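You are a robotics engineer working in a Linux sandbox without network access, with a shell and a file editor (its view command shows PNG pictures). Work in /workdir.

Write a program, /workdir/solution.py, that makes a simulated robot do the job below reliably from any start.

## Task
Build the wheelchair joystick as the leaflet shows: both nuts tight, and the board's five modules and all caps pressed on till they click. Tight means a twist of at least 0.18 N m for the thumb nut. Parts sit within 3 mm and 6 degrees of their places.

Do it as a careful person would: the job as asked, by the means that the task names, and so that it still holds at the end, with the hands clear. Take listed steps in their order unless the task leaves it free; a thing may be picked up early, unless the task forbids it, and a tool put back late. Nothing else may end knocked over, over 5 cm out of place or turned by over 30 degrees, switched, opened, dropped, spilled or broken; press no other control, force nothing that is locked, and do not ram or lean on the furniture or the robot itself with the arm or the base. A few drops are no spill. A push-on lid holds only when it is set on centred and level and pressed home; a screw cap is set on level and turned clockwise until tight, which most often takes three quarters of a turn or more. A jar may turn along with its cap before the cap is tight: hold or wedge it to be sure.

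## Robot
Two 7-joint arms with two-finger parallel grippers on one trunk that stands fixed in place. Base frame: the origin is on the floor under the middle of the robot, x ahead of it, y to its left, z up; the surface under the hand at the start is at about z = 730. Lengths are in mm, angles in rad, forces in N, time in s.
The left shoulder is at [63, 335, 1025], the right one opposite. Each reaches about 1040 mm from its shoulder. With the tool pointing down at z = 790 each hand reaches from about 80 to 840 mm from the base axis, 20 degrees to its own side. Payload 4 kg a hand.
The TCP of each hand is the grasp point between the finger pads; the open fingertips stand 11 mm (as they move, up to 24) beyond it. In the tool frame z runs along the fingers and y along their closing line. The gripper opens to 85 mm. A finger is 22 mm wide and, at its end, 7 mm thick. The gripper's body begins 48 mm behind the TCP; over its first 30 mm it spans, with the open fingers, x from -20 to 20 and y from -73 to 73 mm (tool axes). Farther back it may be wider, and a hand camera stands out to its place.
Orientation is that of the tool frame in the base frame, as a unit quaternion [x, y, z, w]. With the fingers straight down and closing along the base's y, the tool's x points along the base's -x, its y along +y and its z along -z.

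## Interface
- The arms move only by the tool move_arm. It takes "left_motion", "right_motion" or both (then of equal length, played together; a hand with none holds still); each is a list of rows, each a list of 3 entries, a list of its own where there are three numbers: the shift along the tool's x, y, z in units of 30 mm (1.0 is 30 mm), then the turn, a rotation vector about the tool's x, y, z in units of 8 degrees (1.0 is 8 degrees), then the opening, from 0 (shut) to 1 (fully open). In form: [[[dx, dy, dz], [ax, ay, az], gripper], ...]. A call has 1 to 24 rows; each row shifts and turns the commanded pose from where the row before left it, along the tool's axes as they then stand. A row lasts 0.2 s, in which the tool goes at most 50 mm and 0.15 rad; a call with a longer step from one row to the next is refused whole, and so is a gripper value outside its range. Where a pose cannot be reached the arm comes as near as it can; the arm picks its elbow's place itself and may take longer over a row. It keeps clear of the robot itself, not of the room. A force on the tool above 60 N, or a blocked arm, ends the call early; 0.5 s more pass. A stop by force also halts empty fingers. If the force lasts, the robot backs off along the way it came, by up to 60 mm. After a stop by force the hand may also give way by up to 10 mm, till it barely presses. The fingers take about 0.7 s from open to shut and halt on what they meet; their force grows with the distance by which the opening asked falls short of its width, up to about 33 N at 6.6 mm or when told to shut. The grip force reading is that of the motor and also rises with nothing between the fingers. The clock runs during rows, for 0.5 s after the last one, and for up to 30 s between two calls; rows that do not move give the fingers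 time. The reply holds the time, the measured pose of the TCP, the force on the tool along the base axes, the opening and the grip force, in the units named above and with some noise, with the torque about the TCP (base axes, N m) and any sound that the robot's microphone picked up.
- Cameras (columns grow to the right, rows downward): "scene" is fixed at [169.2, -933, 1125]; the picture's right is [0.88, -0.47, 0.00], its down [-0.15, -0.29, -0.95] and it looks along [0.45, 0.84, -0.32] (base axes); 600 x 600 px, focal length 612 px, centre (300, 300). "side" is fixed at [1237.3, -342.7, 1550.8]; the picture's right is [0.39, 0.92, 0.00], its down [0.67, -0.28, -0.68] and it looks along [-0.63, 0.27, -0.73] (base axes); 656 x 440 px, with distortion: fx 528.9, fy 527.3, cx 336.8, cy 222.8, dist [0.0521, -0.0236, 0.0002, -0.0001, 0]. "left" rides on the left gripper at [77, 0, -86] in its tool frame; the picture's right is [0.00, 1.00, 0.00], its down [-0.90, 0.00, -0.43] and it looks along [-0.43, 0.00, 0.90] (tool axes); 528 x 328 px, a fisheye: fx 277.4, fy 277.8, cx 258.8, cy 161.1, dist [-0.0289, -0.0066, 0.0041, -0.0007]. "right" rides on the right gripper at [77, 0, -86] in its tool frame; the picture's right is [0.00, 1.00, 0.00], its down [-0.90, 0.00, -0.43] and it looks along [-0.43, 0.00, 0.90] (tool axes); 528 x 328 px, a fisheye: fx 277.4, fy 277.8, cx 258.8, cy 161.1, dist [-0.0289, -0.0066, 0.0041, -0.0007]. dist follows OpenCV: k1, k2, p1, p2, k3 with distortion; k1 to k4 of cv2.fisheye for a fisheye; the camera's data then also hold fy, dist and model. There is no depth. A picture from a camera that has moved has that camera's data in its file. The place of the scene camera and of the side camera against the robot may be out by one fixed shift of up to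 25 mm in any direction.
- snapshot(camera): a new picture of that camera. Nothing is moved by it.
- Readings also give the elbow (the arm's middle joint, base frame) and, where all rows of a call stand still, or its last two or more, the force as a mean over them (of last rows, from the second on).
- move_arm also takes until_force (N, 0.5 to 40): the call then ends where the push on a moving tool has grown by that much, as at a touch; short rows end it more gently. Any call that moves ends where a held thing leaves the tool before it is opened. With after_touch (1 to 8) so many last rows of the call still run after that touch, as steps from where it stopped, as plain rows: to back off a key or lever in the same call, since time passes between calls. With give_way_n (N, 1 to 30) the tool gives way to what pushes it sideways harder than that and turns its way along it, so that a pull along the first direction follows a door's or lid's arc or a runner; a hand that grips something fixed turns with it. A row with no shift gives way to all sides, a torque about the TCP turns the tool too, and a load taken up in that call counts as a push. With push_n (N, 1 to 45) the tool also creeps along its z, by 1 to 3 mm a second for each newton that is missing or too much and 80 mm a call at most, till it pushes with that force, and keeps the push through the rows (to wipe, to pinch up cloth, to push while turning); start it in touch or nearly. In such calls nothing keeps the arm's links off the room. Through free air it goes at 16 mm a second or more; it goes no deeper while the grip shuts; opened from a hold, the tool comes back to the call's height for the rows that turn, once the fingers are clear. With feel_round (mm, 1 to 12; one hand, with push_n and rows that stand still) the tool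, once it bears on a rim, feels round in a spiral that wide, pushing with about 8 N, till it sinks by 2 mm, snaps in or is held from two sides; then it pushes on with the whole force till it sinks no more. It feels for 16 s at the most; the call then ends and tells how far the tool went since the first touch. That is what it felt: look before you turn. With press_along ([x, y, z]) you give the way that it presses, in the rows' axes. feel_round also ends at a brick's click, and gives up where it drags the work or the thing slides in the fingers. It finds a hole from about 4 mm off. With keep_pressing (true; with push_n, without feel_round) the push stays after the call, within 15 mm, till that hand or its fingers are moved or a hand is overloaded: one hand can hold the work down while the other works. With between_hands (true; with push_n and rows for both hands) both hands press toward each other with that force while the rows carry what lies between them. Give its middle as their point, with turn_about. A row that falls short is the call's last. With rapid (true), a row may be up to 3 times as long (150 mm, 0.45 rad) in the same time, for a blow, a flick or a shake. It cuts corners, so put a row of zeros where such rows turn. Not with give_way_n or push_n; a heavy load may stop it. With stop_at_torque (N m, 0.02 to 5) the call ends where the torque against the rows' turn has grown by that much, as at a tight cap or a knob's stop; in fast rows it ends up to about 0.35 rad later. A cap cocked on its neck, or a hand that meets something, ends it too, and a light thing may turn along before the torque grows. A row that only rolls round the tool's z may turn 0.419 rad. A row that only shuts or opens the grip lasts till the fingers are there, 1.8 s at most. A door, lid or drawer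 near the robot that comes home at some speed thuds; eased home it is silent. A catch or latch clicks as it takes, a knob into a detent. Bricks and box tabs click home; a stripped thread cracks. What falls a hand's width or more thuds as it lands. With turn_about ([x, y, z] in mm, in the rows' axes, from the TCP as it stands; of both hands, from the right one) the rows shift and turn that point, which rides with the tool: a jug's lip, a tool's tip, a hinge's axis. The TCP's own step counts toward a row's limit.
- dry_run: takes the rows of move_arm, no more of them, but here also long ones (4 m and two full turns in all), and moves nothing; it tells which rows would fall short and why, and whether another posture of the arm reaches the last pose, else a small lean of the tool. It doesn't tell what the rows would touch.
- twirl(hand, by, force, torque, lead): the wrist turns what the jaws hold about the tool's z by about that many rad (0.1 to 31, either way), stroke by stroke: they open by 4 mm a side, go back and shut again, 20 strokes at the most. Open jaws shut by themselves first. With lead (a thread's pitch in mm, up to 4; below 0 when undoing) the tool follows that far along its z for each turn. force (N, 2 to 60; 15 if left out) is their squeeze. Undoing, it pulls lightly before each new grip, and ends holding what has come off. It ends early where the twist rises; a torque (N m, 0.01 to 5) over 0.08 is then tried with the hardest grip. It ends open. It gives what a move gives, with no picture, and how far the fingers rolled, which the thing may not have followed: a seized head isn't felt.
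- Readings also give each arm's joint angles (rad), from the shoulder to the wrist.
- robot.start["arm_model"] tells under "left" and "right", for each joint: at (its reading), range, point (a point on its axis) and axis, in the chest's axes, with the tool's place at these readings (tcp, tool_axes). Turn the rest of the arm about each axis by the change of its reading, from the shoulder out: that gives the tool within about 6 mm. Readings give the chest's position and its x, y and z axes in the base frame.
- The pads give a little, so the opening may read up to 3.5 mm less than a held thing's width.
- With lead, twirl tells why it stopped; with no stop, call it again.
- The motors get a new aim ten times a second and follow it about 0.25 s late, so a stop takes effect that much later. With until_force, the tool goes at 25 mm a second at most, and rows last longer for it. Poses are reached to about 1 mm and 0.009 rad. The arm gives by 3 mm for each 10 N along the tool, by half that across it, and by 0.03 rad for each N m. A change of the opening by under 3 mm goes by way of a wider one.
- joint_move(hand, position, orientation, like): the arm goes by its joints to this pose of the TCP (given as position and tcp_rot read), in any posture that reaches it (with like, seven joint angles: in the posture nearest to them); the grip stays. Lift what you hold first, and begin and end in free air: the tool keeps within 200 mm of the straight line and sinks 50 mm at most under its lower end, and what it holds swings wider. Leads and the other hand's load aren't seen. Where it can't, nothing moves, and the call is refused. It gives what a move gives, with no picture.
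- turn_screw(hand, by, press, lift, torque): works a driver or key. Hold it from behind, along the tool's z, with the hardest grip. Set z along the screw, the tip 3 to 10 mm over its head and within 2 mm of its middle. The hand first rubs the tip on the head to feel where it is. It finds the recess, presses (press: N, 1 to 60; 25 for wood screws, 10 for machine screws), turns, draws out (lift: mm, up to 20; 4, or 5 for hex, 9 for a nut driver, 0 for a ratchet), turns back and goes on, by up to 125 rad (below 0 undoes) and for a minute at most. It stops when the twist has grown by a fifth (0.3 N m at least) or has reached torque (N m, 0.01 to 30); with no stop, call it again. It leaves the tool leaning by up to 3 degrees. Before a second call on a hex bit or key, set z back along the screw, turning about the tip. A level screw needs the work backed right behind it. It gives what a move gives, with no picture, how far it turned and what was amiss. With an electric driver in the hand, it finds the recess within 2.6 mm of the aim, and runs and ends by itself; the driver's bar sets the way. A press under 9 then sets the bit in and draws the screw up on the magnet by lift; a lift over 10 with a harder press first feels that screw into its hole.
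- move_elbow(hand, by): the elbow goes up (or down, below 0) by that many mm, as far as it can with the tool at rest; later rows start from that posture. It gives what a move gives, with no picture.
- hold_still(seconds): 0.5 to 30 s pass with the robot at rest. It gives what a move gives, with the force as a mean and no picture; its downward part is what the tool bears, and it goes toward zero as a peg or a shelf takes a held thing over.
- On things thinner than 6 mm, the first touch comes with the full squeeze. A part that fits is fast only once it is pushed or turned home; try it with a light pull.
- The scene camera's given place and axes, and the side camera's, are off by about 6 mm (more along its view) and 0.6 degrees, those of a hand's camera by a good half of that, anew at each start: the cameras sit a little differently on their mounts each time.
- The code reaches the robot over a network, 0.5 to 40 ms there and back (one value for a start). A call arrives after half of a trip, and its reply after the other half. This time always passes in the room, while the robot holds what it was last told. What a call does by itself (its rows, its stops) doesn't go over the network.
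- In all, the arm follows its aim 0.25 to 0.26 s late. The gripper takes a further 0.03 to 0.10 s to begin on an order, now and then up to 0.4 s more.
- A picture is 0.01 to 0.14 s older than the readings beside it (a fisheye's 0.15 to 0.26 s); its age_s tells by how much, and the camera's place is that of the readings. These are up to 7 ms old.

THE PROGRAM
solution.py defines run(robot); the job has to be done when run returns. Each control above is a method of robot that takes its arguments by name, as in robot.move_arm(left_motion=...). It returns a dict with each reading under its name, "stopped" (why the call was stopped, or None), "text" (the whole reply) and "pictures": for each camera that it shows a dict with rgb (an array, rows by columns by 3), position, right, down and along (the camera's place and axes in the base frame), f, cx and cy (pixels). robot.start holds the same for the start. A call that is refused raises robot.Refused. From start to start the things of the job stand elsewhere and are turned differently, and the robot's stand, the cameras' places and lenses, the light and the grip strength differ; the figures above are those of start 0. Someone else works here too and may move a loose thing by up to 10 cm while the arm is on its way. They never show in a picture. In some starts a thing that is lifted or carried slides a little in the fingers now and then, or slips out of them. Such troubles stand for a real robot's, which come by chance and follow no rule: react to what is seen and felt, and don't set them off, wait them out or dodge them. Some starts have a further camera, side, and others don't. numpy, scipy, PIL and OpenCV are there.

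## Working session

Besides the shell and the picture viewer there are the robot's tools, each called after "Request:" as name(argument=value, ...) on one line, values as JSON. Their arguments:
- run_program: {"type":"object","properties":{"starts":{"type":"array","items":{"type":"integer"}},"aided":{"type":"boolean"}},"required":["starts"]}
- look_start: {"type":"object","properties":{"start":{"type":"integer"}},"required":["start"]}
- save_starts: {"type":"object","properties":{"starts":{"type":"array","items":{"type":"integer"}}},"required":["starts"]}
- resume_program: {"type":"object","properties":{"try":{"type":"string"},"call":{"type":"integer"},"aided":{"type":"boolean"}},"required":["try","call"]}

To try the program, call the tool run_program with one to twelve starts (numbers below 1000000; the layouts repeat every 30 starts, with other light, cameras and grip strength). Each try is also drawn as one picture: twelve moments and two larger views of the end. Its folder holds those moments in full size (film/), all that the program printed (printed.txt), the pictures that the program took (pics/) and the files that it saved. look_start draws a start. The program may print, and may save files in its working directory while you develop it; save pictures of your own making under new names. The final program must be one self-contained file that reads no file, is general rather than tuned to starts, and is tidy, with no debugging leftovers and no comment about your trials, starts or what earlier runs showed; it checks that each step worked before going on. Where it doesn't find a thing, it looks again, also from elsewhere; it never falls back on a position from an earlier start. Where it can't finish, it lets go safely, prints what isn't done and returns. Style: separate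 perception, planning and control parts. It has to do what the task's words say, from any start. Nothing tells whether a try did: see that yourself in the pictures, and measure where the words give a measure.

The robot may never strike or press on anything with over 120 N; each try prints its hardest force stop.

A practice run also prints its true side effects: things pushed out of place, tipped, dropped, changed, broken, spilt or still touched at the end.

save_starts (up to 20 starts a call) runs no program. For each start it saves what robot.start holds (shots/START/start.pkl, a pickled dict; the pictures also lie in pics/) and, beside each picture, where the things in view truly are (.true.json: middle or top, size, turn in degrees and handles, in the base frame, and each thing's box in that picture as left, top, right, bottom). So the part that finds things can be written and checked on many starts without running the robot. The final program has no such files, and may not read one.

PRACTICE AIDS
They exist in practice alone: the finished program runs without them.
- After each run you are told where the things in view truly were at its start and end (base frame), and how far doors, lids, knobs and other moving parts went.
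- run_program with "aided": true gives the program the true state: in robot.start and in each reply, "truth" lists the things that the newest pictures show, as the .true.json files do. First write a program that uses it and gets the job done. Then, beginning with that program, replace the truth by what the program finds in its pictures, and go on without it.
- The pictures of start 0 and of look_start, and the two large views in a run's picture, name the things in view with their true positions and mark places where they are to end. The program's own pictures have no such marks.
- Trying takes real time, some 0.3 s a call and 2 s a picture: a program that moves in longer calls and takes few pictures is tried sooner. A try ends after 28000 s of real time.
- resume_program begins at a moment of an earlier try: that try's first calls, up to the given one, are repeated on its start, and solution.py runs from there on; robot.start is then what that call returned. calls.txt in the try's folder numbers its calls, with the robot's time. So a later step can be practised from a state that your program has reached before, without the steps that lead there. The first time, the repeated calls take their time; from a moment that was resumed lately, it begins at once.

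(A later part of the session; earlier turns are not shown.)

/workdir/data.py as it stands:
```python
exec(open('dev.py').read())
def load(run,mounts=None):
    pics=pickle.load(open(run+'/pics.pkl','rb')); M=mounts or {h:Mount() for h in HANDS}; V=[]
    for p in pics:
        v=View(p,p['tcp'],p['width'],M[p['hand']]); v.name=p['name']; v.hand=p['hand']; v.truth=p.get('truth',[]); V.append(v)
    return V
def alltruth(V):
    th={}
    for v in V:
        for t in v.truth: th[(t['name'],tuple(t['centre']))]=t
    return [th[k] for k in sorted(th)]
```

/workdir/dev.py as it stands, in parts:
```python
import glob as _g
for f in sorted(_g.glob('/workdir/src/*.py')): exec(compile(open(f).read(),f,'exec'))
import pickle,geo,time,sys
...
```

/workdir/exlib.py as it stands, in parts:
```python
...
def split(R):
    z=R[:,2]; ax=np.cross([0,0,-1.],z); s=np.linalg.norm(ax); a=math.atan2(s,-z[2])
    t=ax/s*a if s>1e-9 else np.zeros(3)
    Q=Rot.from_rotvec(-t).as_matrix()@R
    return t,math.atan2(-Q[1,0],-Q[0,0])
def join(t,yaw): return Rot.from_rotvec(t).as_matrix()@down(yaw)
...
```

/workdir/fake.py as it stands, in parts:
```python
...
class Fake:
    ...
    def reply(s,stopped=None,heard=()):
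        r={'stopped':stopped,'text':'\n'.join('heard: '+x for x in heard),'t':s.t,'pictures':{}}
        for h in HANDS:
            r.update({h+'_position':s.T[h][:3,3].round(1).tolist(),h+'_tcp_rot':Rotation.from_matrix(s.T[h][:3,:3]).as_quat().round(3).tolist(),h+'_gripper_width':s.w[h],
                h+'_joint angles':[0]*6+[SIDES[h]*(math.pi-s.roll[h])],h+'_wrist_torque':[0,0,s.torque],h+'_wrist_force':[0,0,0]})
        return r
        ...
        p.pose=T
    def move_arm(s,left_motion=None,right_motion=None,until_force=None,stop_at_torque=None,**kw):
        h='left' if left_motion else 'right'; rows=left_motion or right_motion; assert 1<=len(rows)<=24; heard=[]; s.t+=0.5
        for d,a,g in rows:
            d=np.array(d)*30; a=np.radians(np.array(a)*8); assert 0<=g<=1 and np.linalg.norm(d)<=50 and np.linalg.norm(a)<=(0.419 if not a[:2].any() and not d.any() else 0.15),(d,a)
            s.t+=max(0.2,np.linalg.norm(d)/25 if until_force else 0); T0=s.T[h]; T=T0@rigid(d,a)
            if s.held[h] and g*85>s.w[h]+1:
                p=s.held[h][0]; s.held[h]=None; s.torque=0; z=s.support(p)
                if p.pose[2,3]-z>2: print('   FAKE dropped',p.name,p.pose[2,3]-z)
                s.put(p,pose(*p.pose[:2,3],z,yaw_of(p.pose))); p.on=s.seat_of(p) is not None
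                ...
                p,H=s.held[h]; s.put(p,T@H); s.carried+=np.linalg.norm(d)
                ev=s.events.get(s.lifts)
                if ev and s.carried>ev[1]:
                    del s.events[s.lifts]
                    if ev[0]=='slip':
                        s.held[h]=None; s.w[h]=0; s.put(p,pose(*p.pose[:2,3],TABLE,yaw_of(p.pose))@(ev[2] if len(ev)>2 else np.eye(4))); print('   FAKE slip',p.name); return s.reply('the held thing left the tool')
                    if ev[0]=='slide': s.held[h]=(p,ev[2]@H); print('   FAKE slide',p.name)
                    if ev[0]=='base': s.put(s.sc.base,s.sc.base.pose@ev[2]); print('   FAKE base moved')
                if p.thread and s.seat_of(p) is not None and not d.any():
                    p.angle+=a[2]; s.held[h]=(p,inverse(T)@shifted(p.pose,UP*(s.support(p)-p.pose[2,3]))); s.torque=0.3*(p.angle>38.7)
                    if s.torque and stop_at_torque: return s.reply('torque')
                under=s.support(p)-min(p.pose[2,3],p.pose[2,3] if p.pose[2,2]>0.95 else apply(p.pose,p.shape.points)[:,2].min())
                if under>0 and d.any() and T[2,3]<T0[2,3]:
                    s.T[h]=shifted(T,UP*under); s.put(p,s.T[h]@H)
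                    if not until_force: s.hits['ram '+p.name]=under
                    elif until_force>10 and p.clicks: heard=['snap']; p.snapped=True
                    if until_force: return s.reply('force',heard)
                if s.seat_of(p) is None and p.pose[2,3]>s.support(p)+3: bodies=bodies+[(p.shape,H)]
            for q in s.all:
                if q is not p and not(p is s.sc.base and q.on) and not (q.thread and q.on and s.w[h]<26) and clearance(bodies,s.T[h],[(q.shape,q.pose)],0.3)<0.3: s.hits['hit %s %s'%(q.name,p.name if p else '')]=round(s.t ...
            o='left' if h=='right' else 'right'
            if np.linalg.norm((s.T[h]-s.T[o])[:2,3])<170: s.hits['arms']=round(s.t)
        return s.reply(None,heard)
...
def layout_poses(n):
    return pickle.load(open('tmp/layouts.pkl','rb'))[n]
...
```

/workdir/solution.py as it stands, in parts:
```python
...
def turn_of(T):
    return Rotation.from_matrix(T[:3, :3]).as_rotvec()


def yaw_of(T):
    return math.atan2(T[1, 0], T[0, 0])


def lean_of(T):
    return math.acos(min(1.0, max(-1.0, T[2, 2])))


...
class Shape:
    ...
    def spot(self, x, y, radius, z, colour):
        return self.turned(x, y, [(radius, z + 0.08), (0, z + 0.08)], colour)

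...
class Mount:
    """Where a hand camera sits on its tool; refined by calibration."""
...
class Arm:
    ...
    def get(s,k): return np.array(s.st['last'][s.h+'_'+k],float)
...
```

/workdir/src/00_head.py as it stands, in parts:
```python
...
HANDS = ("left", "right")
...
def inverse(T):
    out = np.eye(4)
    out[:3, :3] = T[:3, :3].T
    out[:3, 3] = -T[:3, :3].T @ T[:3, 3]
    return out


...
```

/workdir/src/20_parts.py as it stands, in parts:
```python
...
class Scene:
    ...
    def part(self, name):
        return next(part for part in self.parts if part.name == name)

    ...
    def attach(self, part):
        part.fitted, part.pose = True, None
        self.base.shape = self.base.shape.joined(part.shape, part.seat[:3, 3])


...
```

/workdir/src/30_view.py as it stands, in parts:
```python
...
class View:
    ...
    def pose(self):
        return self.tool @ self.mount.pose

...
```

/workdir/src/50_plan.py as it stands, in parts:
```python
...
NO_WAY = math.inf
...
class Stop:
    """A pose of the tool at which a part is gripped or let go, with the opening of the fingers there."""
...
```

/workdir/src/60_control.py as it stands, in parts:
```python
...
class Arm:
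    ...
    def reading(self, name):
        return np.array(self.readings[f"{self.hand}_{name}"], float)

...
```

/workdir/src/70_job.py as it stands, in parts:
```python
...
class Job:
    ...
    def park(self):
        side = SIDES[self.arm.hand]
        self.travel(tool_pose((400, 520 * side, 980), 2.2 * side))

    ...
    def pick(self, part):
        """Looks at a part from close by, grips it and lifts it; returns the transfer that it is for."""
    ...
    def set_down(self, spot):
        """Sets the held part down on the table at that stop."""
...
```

```bash
cd /workdir; export OMP_NUM_THREADS=1 OPENBLAS_NUM_THREADS=1; sed -i "s/not (q.thread and q.on/not (getattr(q,'thread',0) and q.on/" fake.py; (time timeout 550 python3 fake.py 1) > tmp/f1.txt 2>&1 & (time timeout 550 python3 fake.py 2) > tmp/f2.txt 2>&1; wait; cat tmp/f1.txt tmp/f2.txt
```

```text
Traceback (most recent call last):
  File "/workdir/fake.py", line 100, in <module>
    t=time.time(); f=Fake(n,layout_poses(n),n); run(f); print('LAYOUT',n,'cpu %.0f'%(time.time()-t),report(f),flush=True)
                                                ~~~^^^
  File "/workdir/src/70_job.py", line 326, in run
    job.build()
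    ~~~~~~~~~^^
  File "/workdir/src/70_job.py", line 318, in build
    self.install(part)
    ~~~~~~~~~~~~^^^^^^
  File "/workdir/src/70_job.py", line 306, in install
    transfer = self.pick(part if seats_in_reach(scene.base.pose, 705) else scene.base)
  File "/workdir/src/70_job.py", line 130, in pick
    scene, transfer = self.scene, self.plan(part)
                                  ~~~~~~~~~^^^^^^
  File "/workdir/src/70_job.py", line 122, in plan
    transfer = plan_base_move(self.scene) if part is self.scene.base else plan_transfer(
                                                                          ~~~~~~~~~~~~~^
  File "/workdir/src/50_plan.py", line 143, in plan_transfer
    seats = [(hand, hold, seat_stops(scene, hand, part, hold, part.width))
                          ~~~~~~~~~~^^^^^^^^^^^^^^^^^^^^^^^^^^^^^^^^^^^^^
  File "/workdir/src/50_plan.py", line 130, in seat_stops
    return stops_at(hand, part.equivalents(seat), hold, width, scene.shapes(part), back)
  File "/workdir/src/50_plan.py", line 121, in stops_at
    stops += [Stop(cost, T @ inverse(hold), opening)] * (cost < NO_WAY)
             ~~~~~~~~~~~~~~~~~~~~~~~~~~~~~~~~~~~~~~~~~^~~~~~~~~~~~~~~~~
TypeError: can't multiply sequence by non-int of type 'numpy.bool'

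real	0m57.875s
user	0m55.858s
sys	0m0.980s
Traceback (most recent call last):
  File "/workdir/fake.py", line 100, in <module>
    t=time.time(); f=Fake(n,layout_poses(n),n); run(f); print('LAYOUT',n,'cpu %.0f'%(time.time()-t),report(f),flush=True)
                                                ~~~^^^
  File "/workdir/src/70_job.py", line 326, in run
    job.build()
    ~~~~~~~~~^^
  File "/workdir/src/70_job.py", line 318, in build
    self.install(part)
    ~~~~~~~~~~~~^^^^^^
  File "/workdir/src/70_job.py", line 306, in install
    transfer = self.pick(part if seats_in_reach(scene.base.pose, 705) else scene.base)
  File "/workdir/src/70_job.py", line 130, in pick
    scene, transfer = self.scene, self.plan(part)
                                  ~~~~~~~~~^^^^^^
  File "/workdir/src/70_job.py", line 122, in plan
    transfer = plan_base_move(self.scene) if part is self.scene.base else plan_transfer(
                                                                          ~~~~~~~~~~~~~^
  File "/workdir/src/50_plan.py", line 143, in plan_transfer
    seats = [(hand, hold, seat_stops(scene, hand, part, hold, part.width))
                          ~~~~~~~~~~^^^^^^^^^^^^^^^^^^^^^^^^^^^^^^^^^^^^^
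  File "/workdir/src/50_plan.py", line 130, in seat_stops
    return stops_at(hand, part.equivalents(seat), hold, width, scene.shapes(part), back)
  File "/workdir/src/50_plan.py", line 121, in stops_at
    stops += [Stop(cost, T @ inverse(hold), opening)] * (cost < NO_WAY)
             ~~~~~~~~~~~~~~~~~~~~~~~~~~~~~~~~~~~~~~~~~^~~~~~~~~~~~~~~~~
TypeError: can't multiply sequence by non-int of type 'numpy.bool'

real	1m0.395s
user	0m58.708s
sys	0m0.812s
```

```bash
cd /workdir; cat exlib2.py | head -120; cat brief.sh show.py geo.py dev1.py | head -120; cat shots/0/pics/*left*.true.json | head -c 1500
```

```text
import pickle,time
SHOULDER={'left':np.array([63,335,1025.]),'right':np.array([63,-335,1025.])}
FLIP=np.diag([-1.,1,-1,1])
def tool_pose(position,yaw,tilt=(0,0,0)):
    return rigid(position,tilt)@pose(yaw=yaw)@FLIP
def tool_angles(T):
    axis=np.cross(-UP,T[:3,2]); tilt=unit(axis)*math.atan2(np.linalg.norm(axis),-T[2,2])
    return yaw_of(rigid(turn=-tilt)@T@FLIP),tilt
def wrist_from_shoulder(hand,T): return T[:3,3]-310*T[:3,2]-SHOULDER[hand]
def roll_of(hand,T):
    w=wrist_from_shoulder(hand,T); return (tool_angles(T)[0]-math.atan2(w[1],w[0]))%(2*math.pi)
class Arm:
    def __init__(s,robot,hand,st):
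        s.r=robot; s.h=hand; s.st=st; s.g=1.0; s.aim=s.pose
    def get(s,k): return np.array(s.st['last'][s.h+'_'+k],float)
    @property
    def pose(s):
        T=np.eye(4); T[:3,:3]=Rotation.from_quat(s.get('tcp_rot')).as_matrix(); T[:3,3]=s.get('position'); return T
    def rows(s,targets,step):
        out=[]; q=s.get('joint angles')[6]; roll=math.pi+(q if s.h=='right' else -q); here=s.aim
        for T in targets:
            (y0,t0),(y1,t1)=tool_angles(here),tool_angles(T)
            a0,a1=[math.atan2(*wrist_from_shoulder(s.h,X)[1::-1]) for X in (here,T)]
            want=roll_of(s.h,T)-roll+a1-a0
            dy=want+wrap(y1-y0-want); roll+=dy-(a1-a0)
            p0,p1=here[:3,3],T[:3,3]
            n=max(1,math.ceil(max(np.linalg.norm(p1-p0)/step,(abs(dy)+np.linalg.norm(t1-t0))/0.145)))
            for k in range(1,n+1):
                N=tool_pose(p0+(p1-p0)*k/n,y0+dy*k/n,t0+(t1-t0)*k/n); D=inverse(here)@N; here=N
                out.append([(D[:3,3]/30).tolist(),(np.degrees(turn_of(D))/8).tolist(),float(s.g)])
        s.aim=here; return out
    def run(s,rows,**kw):
        for i in range(0,len(rows),24):
            r=s.st['last']=s.r.move_arm(**{s.h+'_motion':rows[i:i+24]},**kw)
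            if r['stopped']: break
        return r
    def go(s,*targets,g=None,step=45,hold=0,**kw):
        if g is not None: s.g=g
        r=s.run(s.rows(targets,step)+[[[0,0,0],[0,0,0],float(s.g)]]*hold,**kw)
        D=inverse(s.aim)@s.pose
        if r['stopped']: s.aim=s.pose
        elif np.linalg.norm(D[:3,3])>6 or np.linalg.norm(turn_of(D))>0.03: print('SHORT',D[:3,3].round(1)); s.aim=s.pose
        elif hold and not kw: s.aim=s.aim@rigid(D[:3,3]*0.6,turn_of(D)*0.6)
        return r
    def hop(s,T,z,**kw):
        a=s.aim.copy(); a[2,3]=max(z,a[2,3]); b=T.copy(); b[2,3]=max(z,b[2,3]); return s.go(a,b,T,**kw)
    def snap(s,name=''):
        c=dict(s.r.snapshot(camera=s.h)['pictures'][s.h]); c.update(tcp=s.get('position'),R=s.pose[:3,:3],hand=s.h,width=float(s.get('gripper_width')),name=name,q=s.get('joint angles'))
        o='left' if s.h=='right' else 'right'; c['other']=(s.st['last'][o+'_position'],s.st['last'][o+'_tcp_rot'],s.st['last'][o+'_gripper_width']); return c
def looking(c,yaw,inc,dist):
    d=np.array([math.cos(yaw),math.sin(yaw),0])
    T=tool_pose([0,0,0],yaw,np.cross(-UP,d)*(inc-math.radians(25.5)))
    C=T@Mount().pose
    return shifted(T,np.array(c)-C[:3,2]*dist-C[:3,3])
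sed -e 's/stopped in row \([0-9]*\) ([a-z]* hand): the force on the tool chang[a-z]*/TOUCH/g; s/ *\[\]$//; s/  */ /g; s/\[ /[/g' $1 | grep -v "^left_\|^right_\|^chest\|^SHORT\|^ *up z.*| *$\|^ *grip.*| *$"
import sys,pickle,cv2,numpy as np
exec(open('dev1.py').read())
pics=pickle.load(open(sys.argv[1]+'/pics.pkl','rb'))
ims=[]
for i,p in enumerate(pics):
    if any(k in p['name'] for k in sys.argv[2].split(',')):
        im=p['rgb'][::-1,::-1,::-1].copy()
        if len(sys.argv)>3:
            x0,y0,x1,y1,s=map(int,sys.argv[3].split(',')); im=cv2.resize(im[y0:y1,x0:x1],None,fx=s,fy=s,interpolation=cv2.INTER_CUBIC)
        cv2.putText(im,'%d %s'%(i,p['name']),(5,im.shape[0]-8),0,0.55,(0,0,255),2); ims.append(im)
tile(ims,'tmp/a.png',1600)
import numpy as np, cv2, json, pickle, glob
def rays(cam, uv):
    uv=np.asarray(uv,float).reshape(-1,1,2)
    K=np.array([[cam['f'],0,cam['cx']],[0,cam.get('fy',cam['f']),cam['cy']],[0,0,1]])
    m=cam.get('model')
    if m=='fisheye': n=cv2.fisheye.undistortPoints(uv,K,np.array(cam['dist'],float))
    elif m: n=cv2.undistortPoints(uv,K,np.array(cam['dist'],float))
    else: n=cv2.undistortPoints(uv,K,None)
    n=n.reshape(-1,2)
    R=np.array([cam['right'],cam['down'],cam['along']])
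    d=np.c_[n,np.ones(len(n))]@R
    return d/np.linalg.norm(d,axis=1,keepdims=True)
def onz(cam,uv,z):
    d=rays(cam,uv); p=np.array(cam['position'])
    return p+d*((z-p[2])/d[:,2])[:,None]
def proj(cam,P):
    P=np.asarray(P,float); sh=P.shape[:-1]; P=P.reshape(-1,3)
    R=np.array([cam['right'],cam['down'],cam['along']])
    q=(P-np.array(cam['position']))@R.T
    m=cam.get('model')
    if m=='fisheye':
        r=np.hypot(q[:,0],q[:,1])+1e-12; th=np.arctan2(r,q[:,2]); k=cam['dist']; t2=th*th
        td=th*(1+t2*(k[0]+t2*(k[1]+t2*(k[2]+t2*k[3]))))
        x=q[:,0]*td/r; y=q[:,1]*td/r
    else:
        x=q[:,0]/q[:,2]; y=q[:,1]/q[:,2]
        if m:
            k1,k2,p1,p2,k3=cam['dist']; r2=x*x+y*y; s=1+r2*(k1+r2*(k2+r2*k3))
            x,y=x*s+2*p1*x*y+p2*(r2+2*x*x), y*s+p1*(r2+2*y*y)+2*p2*x*y
    return np.stack([cam['f']*x+cam['cx'],cam.get('fy',cam['f'])*y+cam['cy']],-1).reshape(*sh,2)
def tri(cams,uvs):
    A=np.zeros((3,3));b=np.zeros(3)
    for c,uv in zip(cams,uvs):
        d=rays(c,uv)[0]; M=np.eye(3)-np.outer(d,d); A+=M; b+=M@np.array(c['position'])
    return np.linalg.solve(A,b)
def start(s): return pickle.load(open(f'/workdir/shots/{s}/start.pkl','rb'))
def truth(s):
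    th={}
    for f in glob.glob(f'/workdir/shots/{s}/pics/*.true.json'):
        for t in json.load(open(f))['things']: th[(t['name'],tuple(t['centre']))]=t
    return [th[k] for k in sorted(th)]
for f in ['src/00_head.py','src/10_shape.py','dev_shapes.py','src/30_view.py']: exec(open(f).read())
import pickle,geo
np.set_printoptions(precision=3,suppress=True,linewidth=160)
def overlay(view,items,scale=3,pad=15,raw=False):
    px=np.vstack([view.project(apply(T,s.corners)) for s,T in items]); lo=np.maximum(px.min(0)-pad,0).astype(int); hi=np.minimum(px.max(0)+pad,[527,327]).astype(int)
    im=cv2.resize(view.rgb[lo[1]:hi[1],lo[0]:hi[0],::-1].astype(np.uint8),None,fx=scale,fy=scale,interpolation=cv2.INTER_CUBIC)
    for i,(s,T) in enumerate(items):
        e=visible_edges(view,s,T,items[:i]+items[i+1:])
        for p in ((e.pixels-lo+0.5)*scale-0.5): cv2.circle(im,(int(p[0]*16),int(p[1]*16)),12,(255,0,255),-1,cv2.LINE_AA,4)
    return im[::-1,::-1].copy()
def tile(ims,path,W=1800):
    rows=[];cur=[];w=0
    for im in ims:
        if cur and w+im.shape[1]>W: rows.append(cur);cur=[];w=0
        cur.append(im[:,:W]);w+=im.shape[1]
    rows.append(cur); out=[]
    for r in rows:
        h=max(i.shape[0] for i in r); a=np.hstack([np.pad(i,((0,h-i.shape[0]),(0,0),(0,0))) for i in r]); out.append(np.pad(a,((0,0),(0,W-a.shape[1]),(0,0))))
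    cv2.imwrite(path,np.vstack(out))
{"time_s": 0.0, "things": [{"name": "joystick base", "centre": [645.0, -92.0, 760.0], "size": [240.0, 60.0, 61.0], "yaw": -4.0, "tilt": 0, "foot_top_z": [730.0, 791.0], "box": [166, 149, 217, 299]}, {"name": "stick unit", "centre": [445.0, -74.0, 777.0], "size": [36.0, 36.0, 94.0], "yaw": 95.0, "tilt": 0, "foot_top_z": [730.0, 824.0], "box": [164, 72, 208, 112]}, {"name": "centring cone", "centre": [611.0, -250.0, 736.0], "size": [25.0, 24.0, 13.0], "yaw": -3.0, "tilt": 0, "foot_top_z": [730.0, 743.0], "box": [90, 194, 107, 212]}, {"name": "stick gaiter", "centre": [779.0, -460.0, 745.0], "size": [48.0, 48.0, 31.0], "yaw": 114.0, "tilt": 0, "foot_top_z": [730.0, 761.0], "box": [40, 248, 62, 273]}, {"name": "gaiter ring", "centre": [563.0, -326.0, 735.0], "size": [54.0, 54.0, 11.0], "yaw": 33.0, "tilt": 0, "foot_top_z": [730.0, 741.0], "box": [43, 159, 70, 192]}, {"name": "goalpost handle", "centre": [590.0, -530.0, 748.0], "size": [26.0, 86.0, 36.0], "yaw": 86.0, "tilt": 0, "foot_top_z": [730.0, 766.0], "box": [-17, 164, 11, 212]}, {"name": "circuit board", "centre": [597.0, 217.0, 748.0], "size": [122.0, 46.0, 8.0], "yaw": -97.0, "tilt": 0, "foot_top_z": [744.0, 752.0], "box": [361, 180, 437, 219]}, {"name": "joystick cover", "centre": [725.0, 162.0, 752.0], "size": [240.0, 60.0, 45.0], "yaw": -94.0, "tilt": 0, "foot_top_z": [730.0, 775.0], "box": [278, 240, 378, 290]}, {"name": "handle cap", "centre": [641.0, -420.0, 739.0], "size": [20.0, 20.0, 18.0], "yaw": -87.0, "tilt":
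```

```bash
cd /workdir; export OMP_NUM_THREADS=1 OPENBLAS_NUM_THREADS=1; python3 - <<'E'
import re
p='src/50_plan.py'; s=open(p).read()
s=s.replace("""        stops += [Stop(cost, T @ inverse(hold), opening)] * (cost < NO_WAY)
""","""        if cost < NO_WAY:
            stops.append(Stop(cost, T @ inverse(hold), opening))
""")
open(p,'w').write(s)
E
(time timeout 550 python3 fake.py 1) > tmp/f1.txt 2>&1 & (time timeout 550 python3 fake.py 2) > tmp/f2.txt 2>&1; wait; cat tmp/f1.txt tmp/f2.txt
```

```text
Fitted the stick unit.
Fitted the centring cone.
Fitted the circuit board.
Fitted the buzzer.
Fitted the fuse.
Fitted the radio module.
Fitted the display.
Fitted the relay.
Fitted the cover.
Setback: the right arm fell short.
Setback: the right arm fell short.
Setback: the right arm fell short.
Setback: the right arm fell short.
Setback: the right arm fell short.
Setback: the right arm fell short.
Setback: the right arm fell short.
Setback: the right arm fell short.
Stopped: the first thumb nut could not be fitted.
LAYOUT 1 cpu 129 t 484 snaps 62 lifts 15 bad ['first thumb nut', 'second thumb nut', 'blue cap', 'red cap', 'green cap', 'yellow cap', 'gaiter', 'gaiter ring', 'handle', 'handle cap'] hits {'hit base first thumb nut': 427, 'ram first thumb nut': np.float64(12.799999243166667)}

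real	2m9.943s
user	2m5.647s
sys	0m1.053s
Fitted the stick unit.
Fitted the centring cone.
Fitted the circuit board.
Fitted the buzzer.
Fitted the fuse.
Fitted the radio module.
Fitted the display.
Fitted the relay.
Fitted the cover.
Setback: the right arm fell short.
Setback: the right arm fell short.
Setback: the right arm fell short.
Setback: the right arm fell short.
Setback: the right arm fell short.
Setback: the right arm fell short.
Setback: the right arm fell short.
Setback: the right arm fell short.
Setback: the right arm fell short.
Stopped: the first thumb nut could not be fitted.
LAYOUT 2 cpu 148 t 527 snaps 64 lifts 16 bad ['first thumb nut', 'second thumb nut', 'blue cap', 'red cap', 'green cap', 'yellow cap', 'gaiter', 'gaiter ring', 'handle', 'handle cap'] hits {'hit fuse radio module': 301, 'hit base second thumb nut': 463, 'hit cover second thumb nut': 456, 'ram second thumb nut': np.float64(12.749998542364779)}

real	2m29.188s
user	2m22.993s
sys	0m1.129s
```

```bash
cd /workdir; export OMP_NUM_THREADS=1 OPENBLAS_NUM_THREADS=1; cat > t13.py <<'E'
exec(open('fake.py').read().split("if __name__")[0])
import traceback
def prepared(n,upto,events=None):
    """a Job whose scene is the truth, with parts before upto fitted"""
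    f=Fake(n,layout_poses(n),n,events); job=Job(f); sc=job.scene
    for h in HANDS: job.arms[h].mount.pose=f.M[h].pose.copy()
    for p,q in zip(sc.parts+[sc.rest,sc.leaflet],f.all): p.pose=q.pose.copy()
    sc.area=cv2.convexHull(np.float32([p.pose[:2,3] for p in sc.parts]))
    for p,q in zip(sc.parts[1:upto],f.all[1:upto]):
        q.pose=sc.base.pose@q.seat; q.on=q.snapped=True; q.angle=40; sc.attach(p)
    job.arm=job.arms['left']; job.park(); job.arm=job.arms['right']; f.hits={}
    return f,job
if __name__=='__main__':
    f,job=prepared(1,10); p=job.scene.parts[10]
    job.pick(p); print(f.hits)
    try: job.fit(p)
    except Setback: traceback.print_exc()
    print(f.hits,f.t,job.arm.pose,job.scene.base.pose@p.seat)
E
python3 t13.py
```

```text
{}
{'hit cover first thumb nut': 34} 37.599999999999994 [[   0.893    0.376    0.247  596.7  ]
 [   0.363   -0.927    0.101 -135.9  ]
 [   0.267   -0.      -0.964  839.   ]
 [   0.       0.       0.       1.   ]] [[  -0.137    0.991   -0.     602.443]
 [  -0.991   -0.137   -0.    -133.465]
 [  -0.       0.       1.     777.5  ]
 [   0.       0.       0.       1.   ]]Traceback (most recent call last):
  File "/workdir/t13.py", line 16, in <module>
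    try: job.fit(p)
         ~~~~~~~^^^
  File "/workdir/src/70_job.py", line 272, in fit
    stop = self.seat(part)
  File "/workdir/src/70_job.py", line 225, in seat
    raise Setback(f"the {part.name} did not go onto its seat")
Setback: the first thumb nut did not go onto its seat
```

```bash
cd /workdir; export OMP_NUM_THREADS=1 OPENBLAS_NUM_THREADS=1; python3 - <<'E'
exec(open('t13.py').read().split("if __name__=='__main__':\n    f,job")[0])
f,job=prepared(1,10); p=job.scene.parts[10]
print(p.pose[:3,3], job.scene.parts[11].pose[:3,3])
try:
    t=job.pick(p); print(t, f.hits)
    if t.spot: job.set_down(t.spot); print('down',p.pose,f.hits); t=job.pick(p); print(t,f.hits)
    job.fit(p)
except Setback: traceback.print_exc()
print(f.hits,f.t,job.arm.pose,job.scene.base.pose@p.seat)
E
```

```text
[738.382 -33.856 730.   ] [ 656.788 -378.116  730.   ]
Transfer(hand='right', pick=Stop(cost=np.float64(0.6144073453038595), tool=array([[  0.835,   0.5  ,   0.231, 735.24 ],
       [  0.482,  -0.866,   0.133, -35.705],
       [  0.267,  -0.   ,  -0.964, 758.279],
       [  0.   ,   0.   ,   0.   ,   1.   ]]), opening=39.3), hold=array([[-0.964,  0.   ,  0.267, -4.041],
       [ 0.   ,  1.   ,  0.   ,  0.   ],
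       [-0.267,  0.   , -0.964, 28.223],
       [ 0.   ,  0.   ,  0.   ,  1.   ]]), width=25.3, spot=Stop(cost=0.0, tool=array([[  0.964,  -0.   ,   0.267, 686.367],
       [ -0.   ,  -1.   ,  -0.   , -80.   ],
       [  0.267,   0.   ,  -0.964, 758.279],
       [  0.   ,   0.   ,   0.   ,   1.   ]]), opening=39.3)) {}
down [[ -1.      0.      0.    690.054]
 [ -0.     -1.      0.    -80.   ]
 [  0.      0.      1.    730.   ]
 [  0.      0.      0.      1.   ]] {}
Transfer(hand='right', pick=Stop(cost=np.float64(0.5744639396637543), tool=array([[  1.   ,  -0.   ,   0.   , 690.061],
       [ -0.   ,  -1.   ,   0.   , -79.961],
       [  0.   ,  -0.   ,  -1.   , 756.222],
       [  0.   ,   0.   ,   0.   ,   1.   ]]), opening=39.3), hold=array([[-1.   ,  0.   ,  0.   ,  0.   ],
       [ 0.   ,  1.   ,  0.   ,  0.   ],
       [ 0.   ,  0.   , -1.   , 26.222],
       [ 0.   ,  0.   ,  0.   ,  1.   ]]), width=25.3, spot=None) {}
{'hit base first thumb nut': 42, 'hit cover first thumb nut': 42, 'ram first thumb nut': np.float64(13.000033102411294)} 47.000000000000085 [[   0.99    -0.138   -0.     602.6  ]
 [  -0.138   -0.99    -0.    -133.5  ]
 [   0.       0.      -1.     837.2  ]
 [   0.       0.       0.       1.   ]] [[  -0.137    0.991   -0.     602.575]
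 [  -0.991   -0.137   -0.    -133.45 ]
 [  -0.       0.       1.     777.5  ]
 [   0.       0.       0.       1.   ]]Traceback (most recent call last):
  File "<stdin>", line 7, in <module>
  File "/workdir/src/70_job.py", line 272, in fit
    stop = self.seat(part)
  File "/workdir/src/70_job.py", line 214, in seat
    arm.settle(above)
    ~~~~~~~~~~^^^^^^^
  File "/workdir/src/60_control.py", line 88, in settle
    raise Setback(f"the {self.hand} arm fell short")
Setback: the right arm fell short
```

```bash
cd /workdir; export OMP_NUM_THREADS=1 OPENBLAS_NUM_THREADS=1; sed -i "s/if p.thread and s.seat_of(p) is not None and not d.any():/if p.thread and s.seat_of(p) is not None and not d.any() and p.pose[2,3]<s.support(p)+1:/" fake.py; (time timeout 550 python3 fake.py 1) > tmp/f1.txt 2>&1 & (time timeout 550 python3 fake.py 2) > tmp/f2.txt 2>&1; wait; cat tmp/f1.txt tmp/f2.txt
```

```text
Fitted the stick unit.
Fitted the centring cone.
Fitted the circuit board.
Fitted the buzzer.
Fitted the fuse.
Fitted the radio module.
Fitted the display.
Fitted the relay.
Fitted the cover.
Fitted the first thumb nut.
Fitted the second thumb nut.
Fitted the blue cap.
Fitted the red cap.
Fitted the green cap.
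Fitted the yellow cap.
Fitted the gaiter.
Fitted the gaiter ring.
Fitted the handle.
Fitted the handle cap.
LAYOUT 1 cpu 203 t 826 snaps 100 lifts 61 bad [] hits {}

real	3m24.228s
user	3m17.359s
sys	0m1.087s
Fitted the stick unit.
Fitted the centring cone.
Fitted the circuit board.
Fitted the buzzer.
Fitted the fuse.
Fitted the radio module.
Fitted the display.
Fitted the relay.
Fitted the cover.
Fitted the first thumb nut.
Fitted the second thumb nut.
Fitted the blue cap.
Fitted the red cap.
Fitted the green cap.
Fitted the yellow cap.
Fitted the gaiter.
Fitted the gaiter ring.
Fitted the handle.
Fitted the handle cap.
LAYOUT 2 cpu 209 t 847 snaps 102 lifts 61 bad [] hits {'hit fuse radio module': 301}

real	3m30.907s
user	3m22.783s
sys	0m1.267s
```

```bash
cd /workdir; df -h . | tail -1; du -sh runs; ls runs/011_start41 runs/011_start41/pics | head -30; ls runs/011_start41/pics | wc -l; cat > devlog.py <<'E'


# ---------------------------------------------------------------- development logging
import pickle as _pk, sys as _sys, time as _time, traceback as _tb
_LOG = open('log.txt', 'w'); _PICS = open('views.pkl', 'wb'); _S = dict(job=None, n=0, calls=0, t=0)
def log(*a):
    print(*a, file=_LOG, flush=True)
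def _where(skip=2):
    f = _sys._getframe(skip); names = []
    while f and len(names) < 6:
        n = f.f_code.co_name
        if n in ('build', 'run'): break
        if n not in ('play', 'install', '_wrapped', 'call'): names.append(n)
        f = f.f_back
    return '.'.join(names[::-1])
def _f(v, n=1): return '[' + ' '.join('%.*f' % (n, x) for x in v) + ']'
class _Robot:
    def __init__(s, r): s.r = r; s.start = r.start; s.Refused = r.Refused
    def __getattr__(s, name):
        def call(**kw):
            rep = getattr(s.r, name)(**kw); _S['calls'] += 1
            h = 'left' if 'left_motion' in kw or kw.get('camera') == 'left' or kw.get('hand') == 'left' else 'right'
            _S['t'] = rep.get('t', _S['t'])
            if name == 'snapshot':
                job = _S['job']; arm = job.arms.get(kw['camera']); sc = job.scene; pic = dict(rep['pictures'][kw['camera']])
                pic['rgb'] = cv2.imencode('.png', pic['rgb'])[1]
                if arm:
                    pic.update(tcp=arm.reading('position'), width=min(85., arm.width), hand=h, name=_where(), truth=rep.get('truth', []), t=_S['t'], call=_S['calls'],
                           mount=arm.mount.pose.copy(), load=(arm.load.part.name, arm.load.hold.copy()) if arm.load else None,
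                           belief={p.name: p.pose for p in (*sc.parts, sc.rest, sc.leaflet)}, fitted=[p.name for p in sc.parts if p.fitted])
                    _pk.dump(pic, _PICS); _PICS.flush()
                log('#%d t%.0f PIC %d %s %s' % (_S['calls'], _S['t'], _S['n'], h, _where())); _S['n'] += 1; _S['truth'] = rep.get('truth', [])
            else:
                o = ' '.join('%s=%s' % (k, round(v, 2) if isinstance(v, float) else v) for k, v in kw.items() if 'motion' not in k)
                extra = [l for l in rep['text'].splitlines() if l.startswith('heard') or 'short' in l or 'felt' in l]
                R = Rotation.from_quat(rep[h + '_tcp_rot']).as_matrix()
                log('#%d t%.0f %s %s r%d %s p%s y%.2f w%.1f F%s Tz%.2f %s %s' % (_S['calls'], _S['t'], h[0], _where(), len(kw.get(h + '_motion', [])), o, _f(rep[h + '_position']),
                    math.atan2(-R[1, 0], -R[0, 0]), rep[h + '_gripper_width'], _f(rep.get(h + '_mean force', rep[h + '_wrist_force'])), rep[h + '_wrist_torque'][2],
                    'STOP ' + rep['stopped'][:150] if rep['stopped'] else '', ' | '.join(extra)[:300]))
            return rep
        return call
def _spy(name, show):
    old = globals()[name]
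    def _wrapped(*a, **k):
        t = _time.process_time(); out = old(*a, **k)
        try: log('   >', name, show(out, *a, **k), 'cpu %.1f' % (_time.process_time() - t))
        except Exception as e: log('   >', name, 'logerr', repr(e))
        return out
    globals()[name] = _wrapped
def _p(T): return 'None' if T is None else '%s yaw %.1f lean %.1f' % (_f(T[:3, 3]), math.degrees(yaw_of(T)), math.degrees(lean_of(T)))
def _true(T):
    if T is None: return ''
    t = min(_S.get('truth') or [None], key=lambda t: t and math.dist(t['centre'][:2], T[:2, 3]) + 0.3 * abs(t['foot_top_z'][0] - T[2, 3]))
    return '' if t is None else 'TRUE %s %s z%.0f yaw %.0f tilt %.0f' % (t['name'], _f(t['centre'][:2], 0), t['foot_top_z'][0], t['yaw'], t['tilt'])
exec(open('/workdir/spies.py').read())
_print = print
def print(*a, **k):
    _print(*a, **k)
    if 'file' not in k: _print('***', *a, file=_LOG, flush=True)
_init = Job.__init__
def _job_init(self, robot): _init(self, robot); _S['job'] = self
Job.__init__ = _job_init
_run = run
def run(robot):
    try: _run(_Robot(robot))
    except Exception: print(_tb.format_exc())
    print('time %.0f calls %d pics %d cpu %.0f' % (_S['t'], _S['calls'], _S['n'], _time.process_time()))
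E
cat > spies.py <<'E'
_spy('locate', lambda T, view, scene, thing: '%s %s moved %s %s' % (thing.name, _p(T), '' if T is None else _f((T - thing.pose)[:2, 3]), _true(T)))
_spy('calibrate', lambda r, views, things: 'residual %.2f mount %s %s' % (r, _f((inverse(Mount().pose) @ views[0].mount.pose)[:3, 3]), _f(np.degrees(turn_of(inverse(Mount().pose) @ views[0].mount.pose)), 2)))
_spy('review', lambda gone, *a: [t.name for t in gone])
_spy('search', lambda r, table, scene, wanted: ''.join('\n        %s %s %s' % (t.name, _p(t.pose), _true(t.pose)) for t in wanted) if len(wanted) < 4 else 'missing %s' % [t.name for t in wanted if t.pose is None])
_spy('measure_hold', lambda r, view, part, hold: '%s shift %s turn %s share %.2f' % (part.name, _f((r[0] - hold)[:3, 3]), _f(np.degrees(turn_of(r[0] @ inverse(hold)))), r[1]))
_spy('measure_seat', lambda r, view, scene, part: '%s off %s %s' % (part.name, _f((inverse(scene.base.pose @ part.seat) @ r[0])[:3, 3], 2), _p(r[0])))
_spy('plan_transfer', lambda t, scene, part, a: part.name + (' none' if t is None else ' %s cost %.1f open %.1f %s' % (t.hand, t.pick.cost, t.pick.opening, 'ferry to ' + _f(t.spot.tool[:2, 3], 0) if t.spot else '')))
_spy('plan_stroke', lambda r, *a: '%.2f' % r[1])
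E
cat > mk.sh <<'E'
#!/bin/sh
# mk.sh [dev]: builds solution.py
cd /workdir; python3 - "$@" <<'P'
import sys,glob
s='\n\n'.join(open(f).read().rstrip('\n')+'\n' for f in sorted(glob.glob('src/*.py')))
if len(sys.argv)>1:
    s+=open('devlog.py').read().replace("exec(open('/workdir/spies.py').read())",open('spies.py').read())
    for f in sys.argv[2:]: s+='\n'+open(f).read()
open('solution.py','w').write(s); print(len(s.splitlines()),'lines')
P
E
chmod +x mk.sh; ./mk.sh dev; mkdir -p tmp/w; cd tmp/w; python3 -c "
exec(open('/workdir/solution.py').read())"
```

```text
/dev/vda        252G  2.0G   80G   3% /
466M	runs
runs/011_start41:
calls.txt
film
film.png
pics
pics.pkl
printed.txt
solution.py

runs/011_start41/pics:
000_left.json
000_left.png
000_right.json
000_right.png
000_scene.json
000_scene.png
000_side.json
000_side.png
005_left.json
005_left.png
009_left.json
009_left.png
014_left.json
014_left.png
019_left.json
019_left.png
021_left.json
021_left.png
025_left.json
025_left.png
76
1763 lines
```

Request:
run_program(starts=[1,2,3,4], aided=true)

```text
start 1: the program ran to its end; ended at 261 s after 157 calls; force stops 0; side effects: none; picture: runs/012_start1/film.png
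truly, at the start (base frame, mm): joystick base middle [614.0, -35.0, 760.0], turned -97.0 degrees; stick unit middle [529.0, 387.0, 777.0], turned 109.0 degrees; centring cone middle [726.0, -107.0, 736.0], turned 33.0 degrees; stick gaiter middle [469.0, -188.0, 745.0], turned 93.0 degrees; gaiter ring middle [565.0, -530.0, 735.0], turned -102.0 degrees; goalpost handle middle [719.0, -214.0, 748.0], turned -173.0 degrees; circuit board middle [477.0, 206.0, 748.0], turned -90.0 degrees; joystick cover middle [720.0, 170.0, 752.0], turned -92.0 degrees; handle cap middle [565.0, -429.0, 739.0], turned -89.0 degrees; plug-in fuse middle [431.0, 378.0, 739.0], turned 40.0 degrees; radio module middle [630.0, 340.0, 740.0], turned -154.0 degrees; buzzer middle [878.0, 90.0, 738.0], turned 2.0 degrees; relay middle [733.0, 403.0, 739.0], turned -31.0 degrees; display middle [429.0, 335.0, 744.0], turned 180.0 degrees; thumb nut middle [654.0, -382.0, 737.0], turned -129.0 degrees; thumb nut middle [739.0, -33.0, 737.0], turned -157.0 degrees
truly, at the end (base frame, mm): joystick base middle [614.0, -35.0, 760.0], turned -97.0 degrees; stick unit middle [621.0, 19.0, 787.0], turned 82.0 degrees; centring cone middle [726.0, -107.0, 736.0], turned 33.0 degrees; stick gaiter middle [469.0, -188.0, 745.0], turned 93.0 degrees; gaiter ring middle [565.0, -530.0, 735.0], turned -102.0 degrees; goalpost handle middle [719.0, -214.0, 748.0], turned -173.0 degrees; circuit board middle [477.0, 206.0, 748.0], turned -90.0 degrees; joystick cover middle [720.0, 170.0, 752.0], turned -92.0 degrees; handle cap middle [565.0, -429.0, 739.0], turned -89.0 degrees; plug-in fuse middle [431.0, 378.0, 739.0], turned 40.0 degrees; radio module middle [630.0, 340.0, 740.0], turned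 -154.0 degrees; buzzer middle [878.0, 90.0, 738.0], turned 2.0 degrees; relay middle [733.0, 403.0, 739.0], turned -31.0 degrees; display middle [429.0, 335.0, 744.0], turned 180.0 degrees; thumb nut middle [654.0, -382.0, 737.0], turned -129.0 degrees; thumb nut middle [739.0, -33.0, 737.0], turned -157.0 degrees
Fitted the stick unit.
Setback: the centring cone has been moved.
Setback: the centring cone has been moved.
Setback: the centring cone has been moved.
Setback: the centring cone has been moved.
Setback: the centring cone has been moved.
Setback: the centring cone has been moved.
Setback: the centring cone has been moved.
Setback: the centring cone has been moved.
Setback: the centring cone has been moved.
Stopped: the centring cone could not be fitted.
time 261 calls 157 pics 42 cpu 78

start 2: the program ran to its end; ended at 306 s after 167 calls; force stops 0; side effects: none; picture: runs/012_start2/film.png
truly, at the start (base frame, mm): joystick base middle [650.0, -119.0, 760.0], turned -93.0 degrees; stick unit middle [515.0, -28.0, 777.0], turned 135.0 degrees; centring cone middle [728.0, -80.0, 736.0], turned 85.0 degrees; stick gaiter middle [451.0, -185.0, 745.0], turned -56.0 degrees; gaiter ring middle [600.0, -457.0, 735.0], turned -90.0 degrees; goalpost handle middle [438.0, -479.0, 748.0], turned 115.0 degrees; circuit board middle [547.0, 190.0, 748.0], turned -86.0 degrees; joystick cover middle [656.0, 146.0, 752.0], turned -84.0 degrees; handle cap middle [713.0, -368.0, 739.0], turned 87.0 degrees; plug-in fuse middle [402.0, 403.0, 739.0], turned 20.0 degrees; radio module middle [741.0, 100.0, 740.0], turned -80.0 degrees; buzzer middle [586.0, 17.0, 738.0], turned -175.0 degrees; relay middle [511.0, 288.0, 739.0],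 turned 124.0 degrees; display middle [475.0, 99.0, 744.0], turned 166.0 degrees; thumb nut middle [498.0, -258.0, 737.0], turned 50.0 degrees; thumb nut middle [544.0, -363.0, 737.0], turned 8.0 degrees
truly, at the end (base frame, mm): joystick base middle [650.0, -119.0, 760.0], turned -93.0 degrees; stick unit middle [653.0, -63.0, 787.0], turned 87.0 degrees; centring cone middle [728.0, -80.0, 736.0], turned 85.0 degrees; stick gaiter middle [451.0, -185.0, 745.0], turned -56.0 degrees; gaiter ring middle [600.0, -457.0, 735.0], turned -90.0 degrees; goalpost handle middle [438.0, -479.0, 748.0], turned 115.0 degrees; circuit board middle [547.0, 190.0, 748.0], turned -86.0 degrees; joystick cover middle [656.0, 146.0, 752.0], turned -84.0 degrees; handle cap middle [713.0, -368.0, 739.0], turned 87.0 degrees; plug-in fuse middle [402.0, 403.0, 739.0], turned 20.0 degrees; radio module middle [741.0, 100.0, 740.0], turned -80.0 degrees; buzzer middle [586.0, 17.0, 738.0], turned -175.0 degrees; relay middle [511.0, 288.0, 739.0], turned 124.0 degrees; display middle [475.0, 99.0, 744.0], turned 166.0 degrees; thumb nut middle [498.0, -258.0, 737.0], turned 50.0 degrees; thumb nut middle [544.0, -363.0, 737.0], turned 8.0 degrees
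Fitted the stick unit.
Setback: the centring cone has been moved.
Setback: the centring cone has been moved.
Setback: the centring cone has been moved.
Setback: the centring cone has been moved.
Setback: the centring cone has been moved.
Setback: the centring cone has been moved.
Setback: the centring cone has been moved.
Setback: the centring cone has been moved.
Setback: the centring cone has been moved.
Stopped: the centring cone could not be fitted.
time 306 calls 167 pics 42 cpu 105

start 3: the program ran to its end; ended at 326 s after 177 calls; force stops 0; side effects: joy board is still touched; picture: runs/012_start3/film.png
truly, at the start (base frame, mm): joystick base middle [654.0, -46.0, 760.0], turned -92.0 degrees; stick unit middle [522.0, 3.0, 777.0], turned 4.0 degrees; centring cone middle [489.0, -67.0, 736.0], turned -153.0 degrees; stick gaiter middle [497.0, -234.0, 745.0], turned 173.0 degrees; gaiter ring middle [762.0, -70.0, 735.0], turned 56.0 degrees; goalpost handle middle [863.0, -379.0, 748.0], turned -172.0 degrees; circuit board middle [635.0, 256.0, 748.0], turned -103.0 degrees; joystick cover middle [824.0, 221.0, 752.0], turned -168.0 degrees; handle cap middle [507.0, -123.0, 739.0], turned -109.0 degrees; plug-in fuse middle [469.0, 154.0, 739.0], turned -142.0 degrees; radio module middle [647.0, 372.0, 740.0], turned 142.0 degrees; buzzer middle [504.0, 255.0, 738.0], turned -99.0 degrees; relay middle [635.0, 125.0, 739.0], turned -54.0 degrees; display middle [554.0, 260.0, 744.0], turned -156.0 degrees; thumb nut middle [649.0, -219.0, 737.0], turned -174.0 degrees; thumb nut middle [784.0, -546.0, 737.0], turned 39.0 degrees
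truly, at the end (base frame, mm): joystick base middle [654.0, -46.0, 760.0], turned -92.0 degrees; stick unit middle [657.0, 9.0, 787.0], turned -2.0 degrees; centring cone middle [657.0, 9.0, 768.0], turned -140.0 degrees; stick gaiter middle [497.0, -234.0, 745.0], turned 173.0 degrees; gaiter ring middle [762.0, -70.0, 735.0], turned 56.0 degrees; goalpost handle middle [863.0, -379.0, 748.0], turned -172.0 degrees; circuit board middle [574.0, 20.0, 734.0], turned -97.0 degrees; joystick cover middle [824.0, 221.0, 752.0], turned -168.0 degrees; handle cap middle [507.0, -123.0, 739.0], turned -109.0 degrees; plug-in fuse middle [469.0, 154.0, 739.0], turned -142.0 degrees; radio module middle [647.0, 372.0, 740.0], turned 142.0 degrees; buzzer middle [504.0, 255.0, 738.0], turned -99.0 degrees; relay middle [635.0, 125.0, 739.0], turned -54.0 degrees; display middle [554.0, 260.0, 744.0], turned -156.0 degrees; thumb nut middle [649.0, -219.0, 737.0], turned -174.0 degrees; thumb nut middle [784.0, -546.0, 737.0], turned 39.0 degrees
Fitted the stick unit.
Fitted the centring cone.
Setback: the circuit board has been moved.
Setback: the circuit board has been moved.
Setback: the fingers did not shut on the circuit board.
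Setback: the circuit board slipped out of the fingers.
Setback: the fingers did not shut on the circuit board.
Setback: the fingers did not shut on the circuit board.
Setback: the fingers did not shut on the circuit board.
Setback: the fingers did not shut on the circuit board.
Stopped: the circuit board could not be fitted.
time 326 calls 177 pics 40 cpu 100

start 4: the program ran to its end; ended at 444 s after 267 calls; force stops 0; side effects: none; picture: runs/012_start4/film.png
truly, at the start (base frame, mm): joystick base middle [583.0, -76.0, 760.0], turned 59.0 degrees; stick unit middle [432.0, -78.0, 777.0], turned -35.0 degrees; centring cone middle [469.0, 268.0, 736.0], turned -170.0 degrees; stick gaiter middle [762.0, -279.0, 745.0], turned -91.0 degrees; gaiter ring middle [704.0, -360.0, 735.0], turned 61.0 degrees; goalpost handle middle [875.0, -296.0, 748.0], turned 120.0 degrees; circuit board middle [609.0, 274.0, 748.0], turned -77.0 degrees; joystick cover middle [841.0, 285.0, 752.0], turned 15.0 degrees; handle cap middle [753.0, 8.0, 739.0], turned -14.0 degrees; plug-in fuse middle [397.0, 166.0, 739.0], turned -18.0 degrees; radio module middle [614.0, 387.0, 740.0], turned 34.0 degrees; buzzer middle [563.0, 105.0, 738.0], turned 117.0 degrees; relay middle [613.0, 174.0, 739.0], turned -39.0 degrees; display middle [659.0, 395.0, 744.0], turned 125.0 degrees; thumb nut middle [439.0, -17.0, 737.0], turned 50.0 degrees; thumb nut middle [654.0, -239.0, 737.0], turned 26.0 degrees
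truly, at the end (base frame, mm): joystick base middle [579.0, -74.0, 760.0], turned 59.0 degrees; stick unit middle [552.0, -122.0, 787.0], turned -31.0 degrees; centring cone middle [552.0, -122.0, 768.0], turned 160.0 degrees; stick gaiter middle [762.0, -279.0, 745.0], turned -91.0 degrees; gaiter ring middle [704.0, -360.0, 735.0], turned 61.0 degrees; goalpost handle middle [875.0, -296.0, 748.0], turned 120.0 degrees; circuit board middle [596.0, -46.0, 752.0], turned 59.0 degrees; joystick cover middle [841.0, 285.0, 752.0], turned 15.0 degrees; handle cap middle [753.0, 8.0, 739.0], turned -14.0 degrees; plug-in fuse middle [614.0, -15.0, 761.0], turned 59.0 degrees; radio module middle [614.0, 387.0, 740.0], turned 34.0 degrees; buzzer middle [603.0, -33.0, 759.0], turned 100.0 degrees; relay middle [613.0, 174.0, 739.0], turned -39.0 degrees; display middle [659.0, 395.0, 744.0], turned 125.0 degrees; thumb nut middle [439.0, -17.0, 737.0], turned 50.0 degrees; thumb nut middle [654.0, -239.0, 737.0], turned 26.0 degrees
Fitted the stick unit.
Fitted the centring cone.
Fitted the circuit board.
Fitted the buzzer.
Fitted the fuse.
Setback: the radio module has been moved.
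Setback: the radio module has been moved.
Setback: the radio module has been moved.
Setback: the radio module has been moved.
Setback: the radio module has been moved.
Setback: the radio module has been moved.
Setback: the radio module has been moved.
Setback: the radio module has been moved.
Setback: the radio module has been moved.
Stopped: the radio module could not be fitted.
time 444 calls 267 pics 58 cpu 84
```

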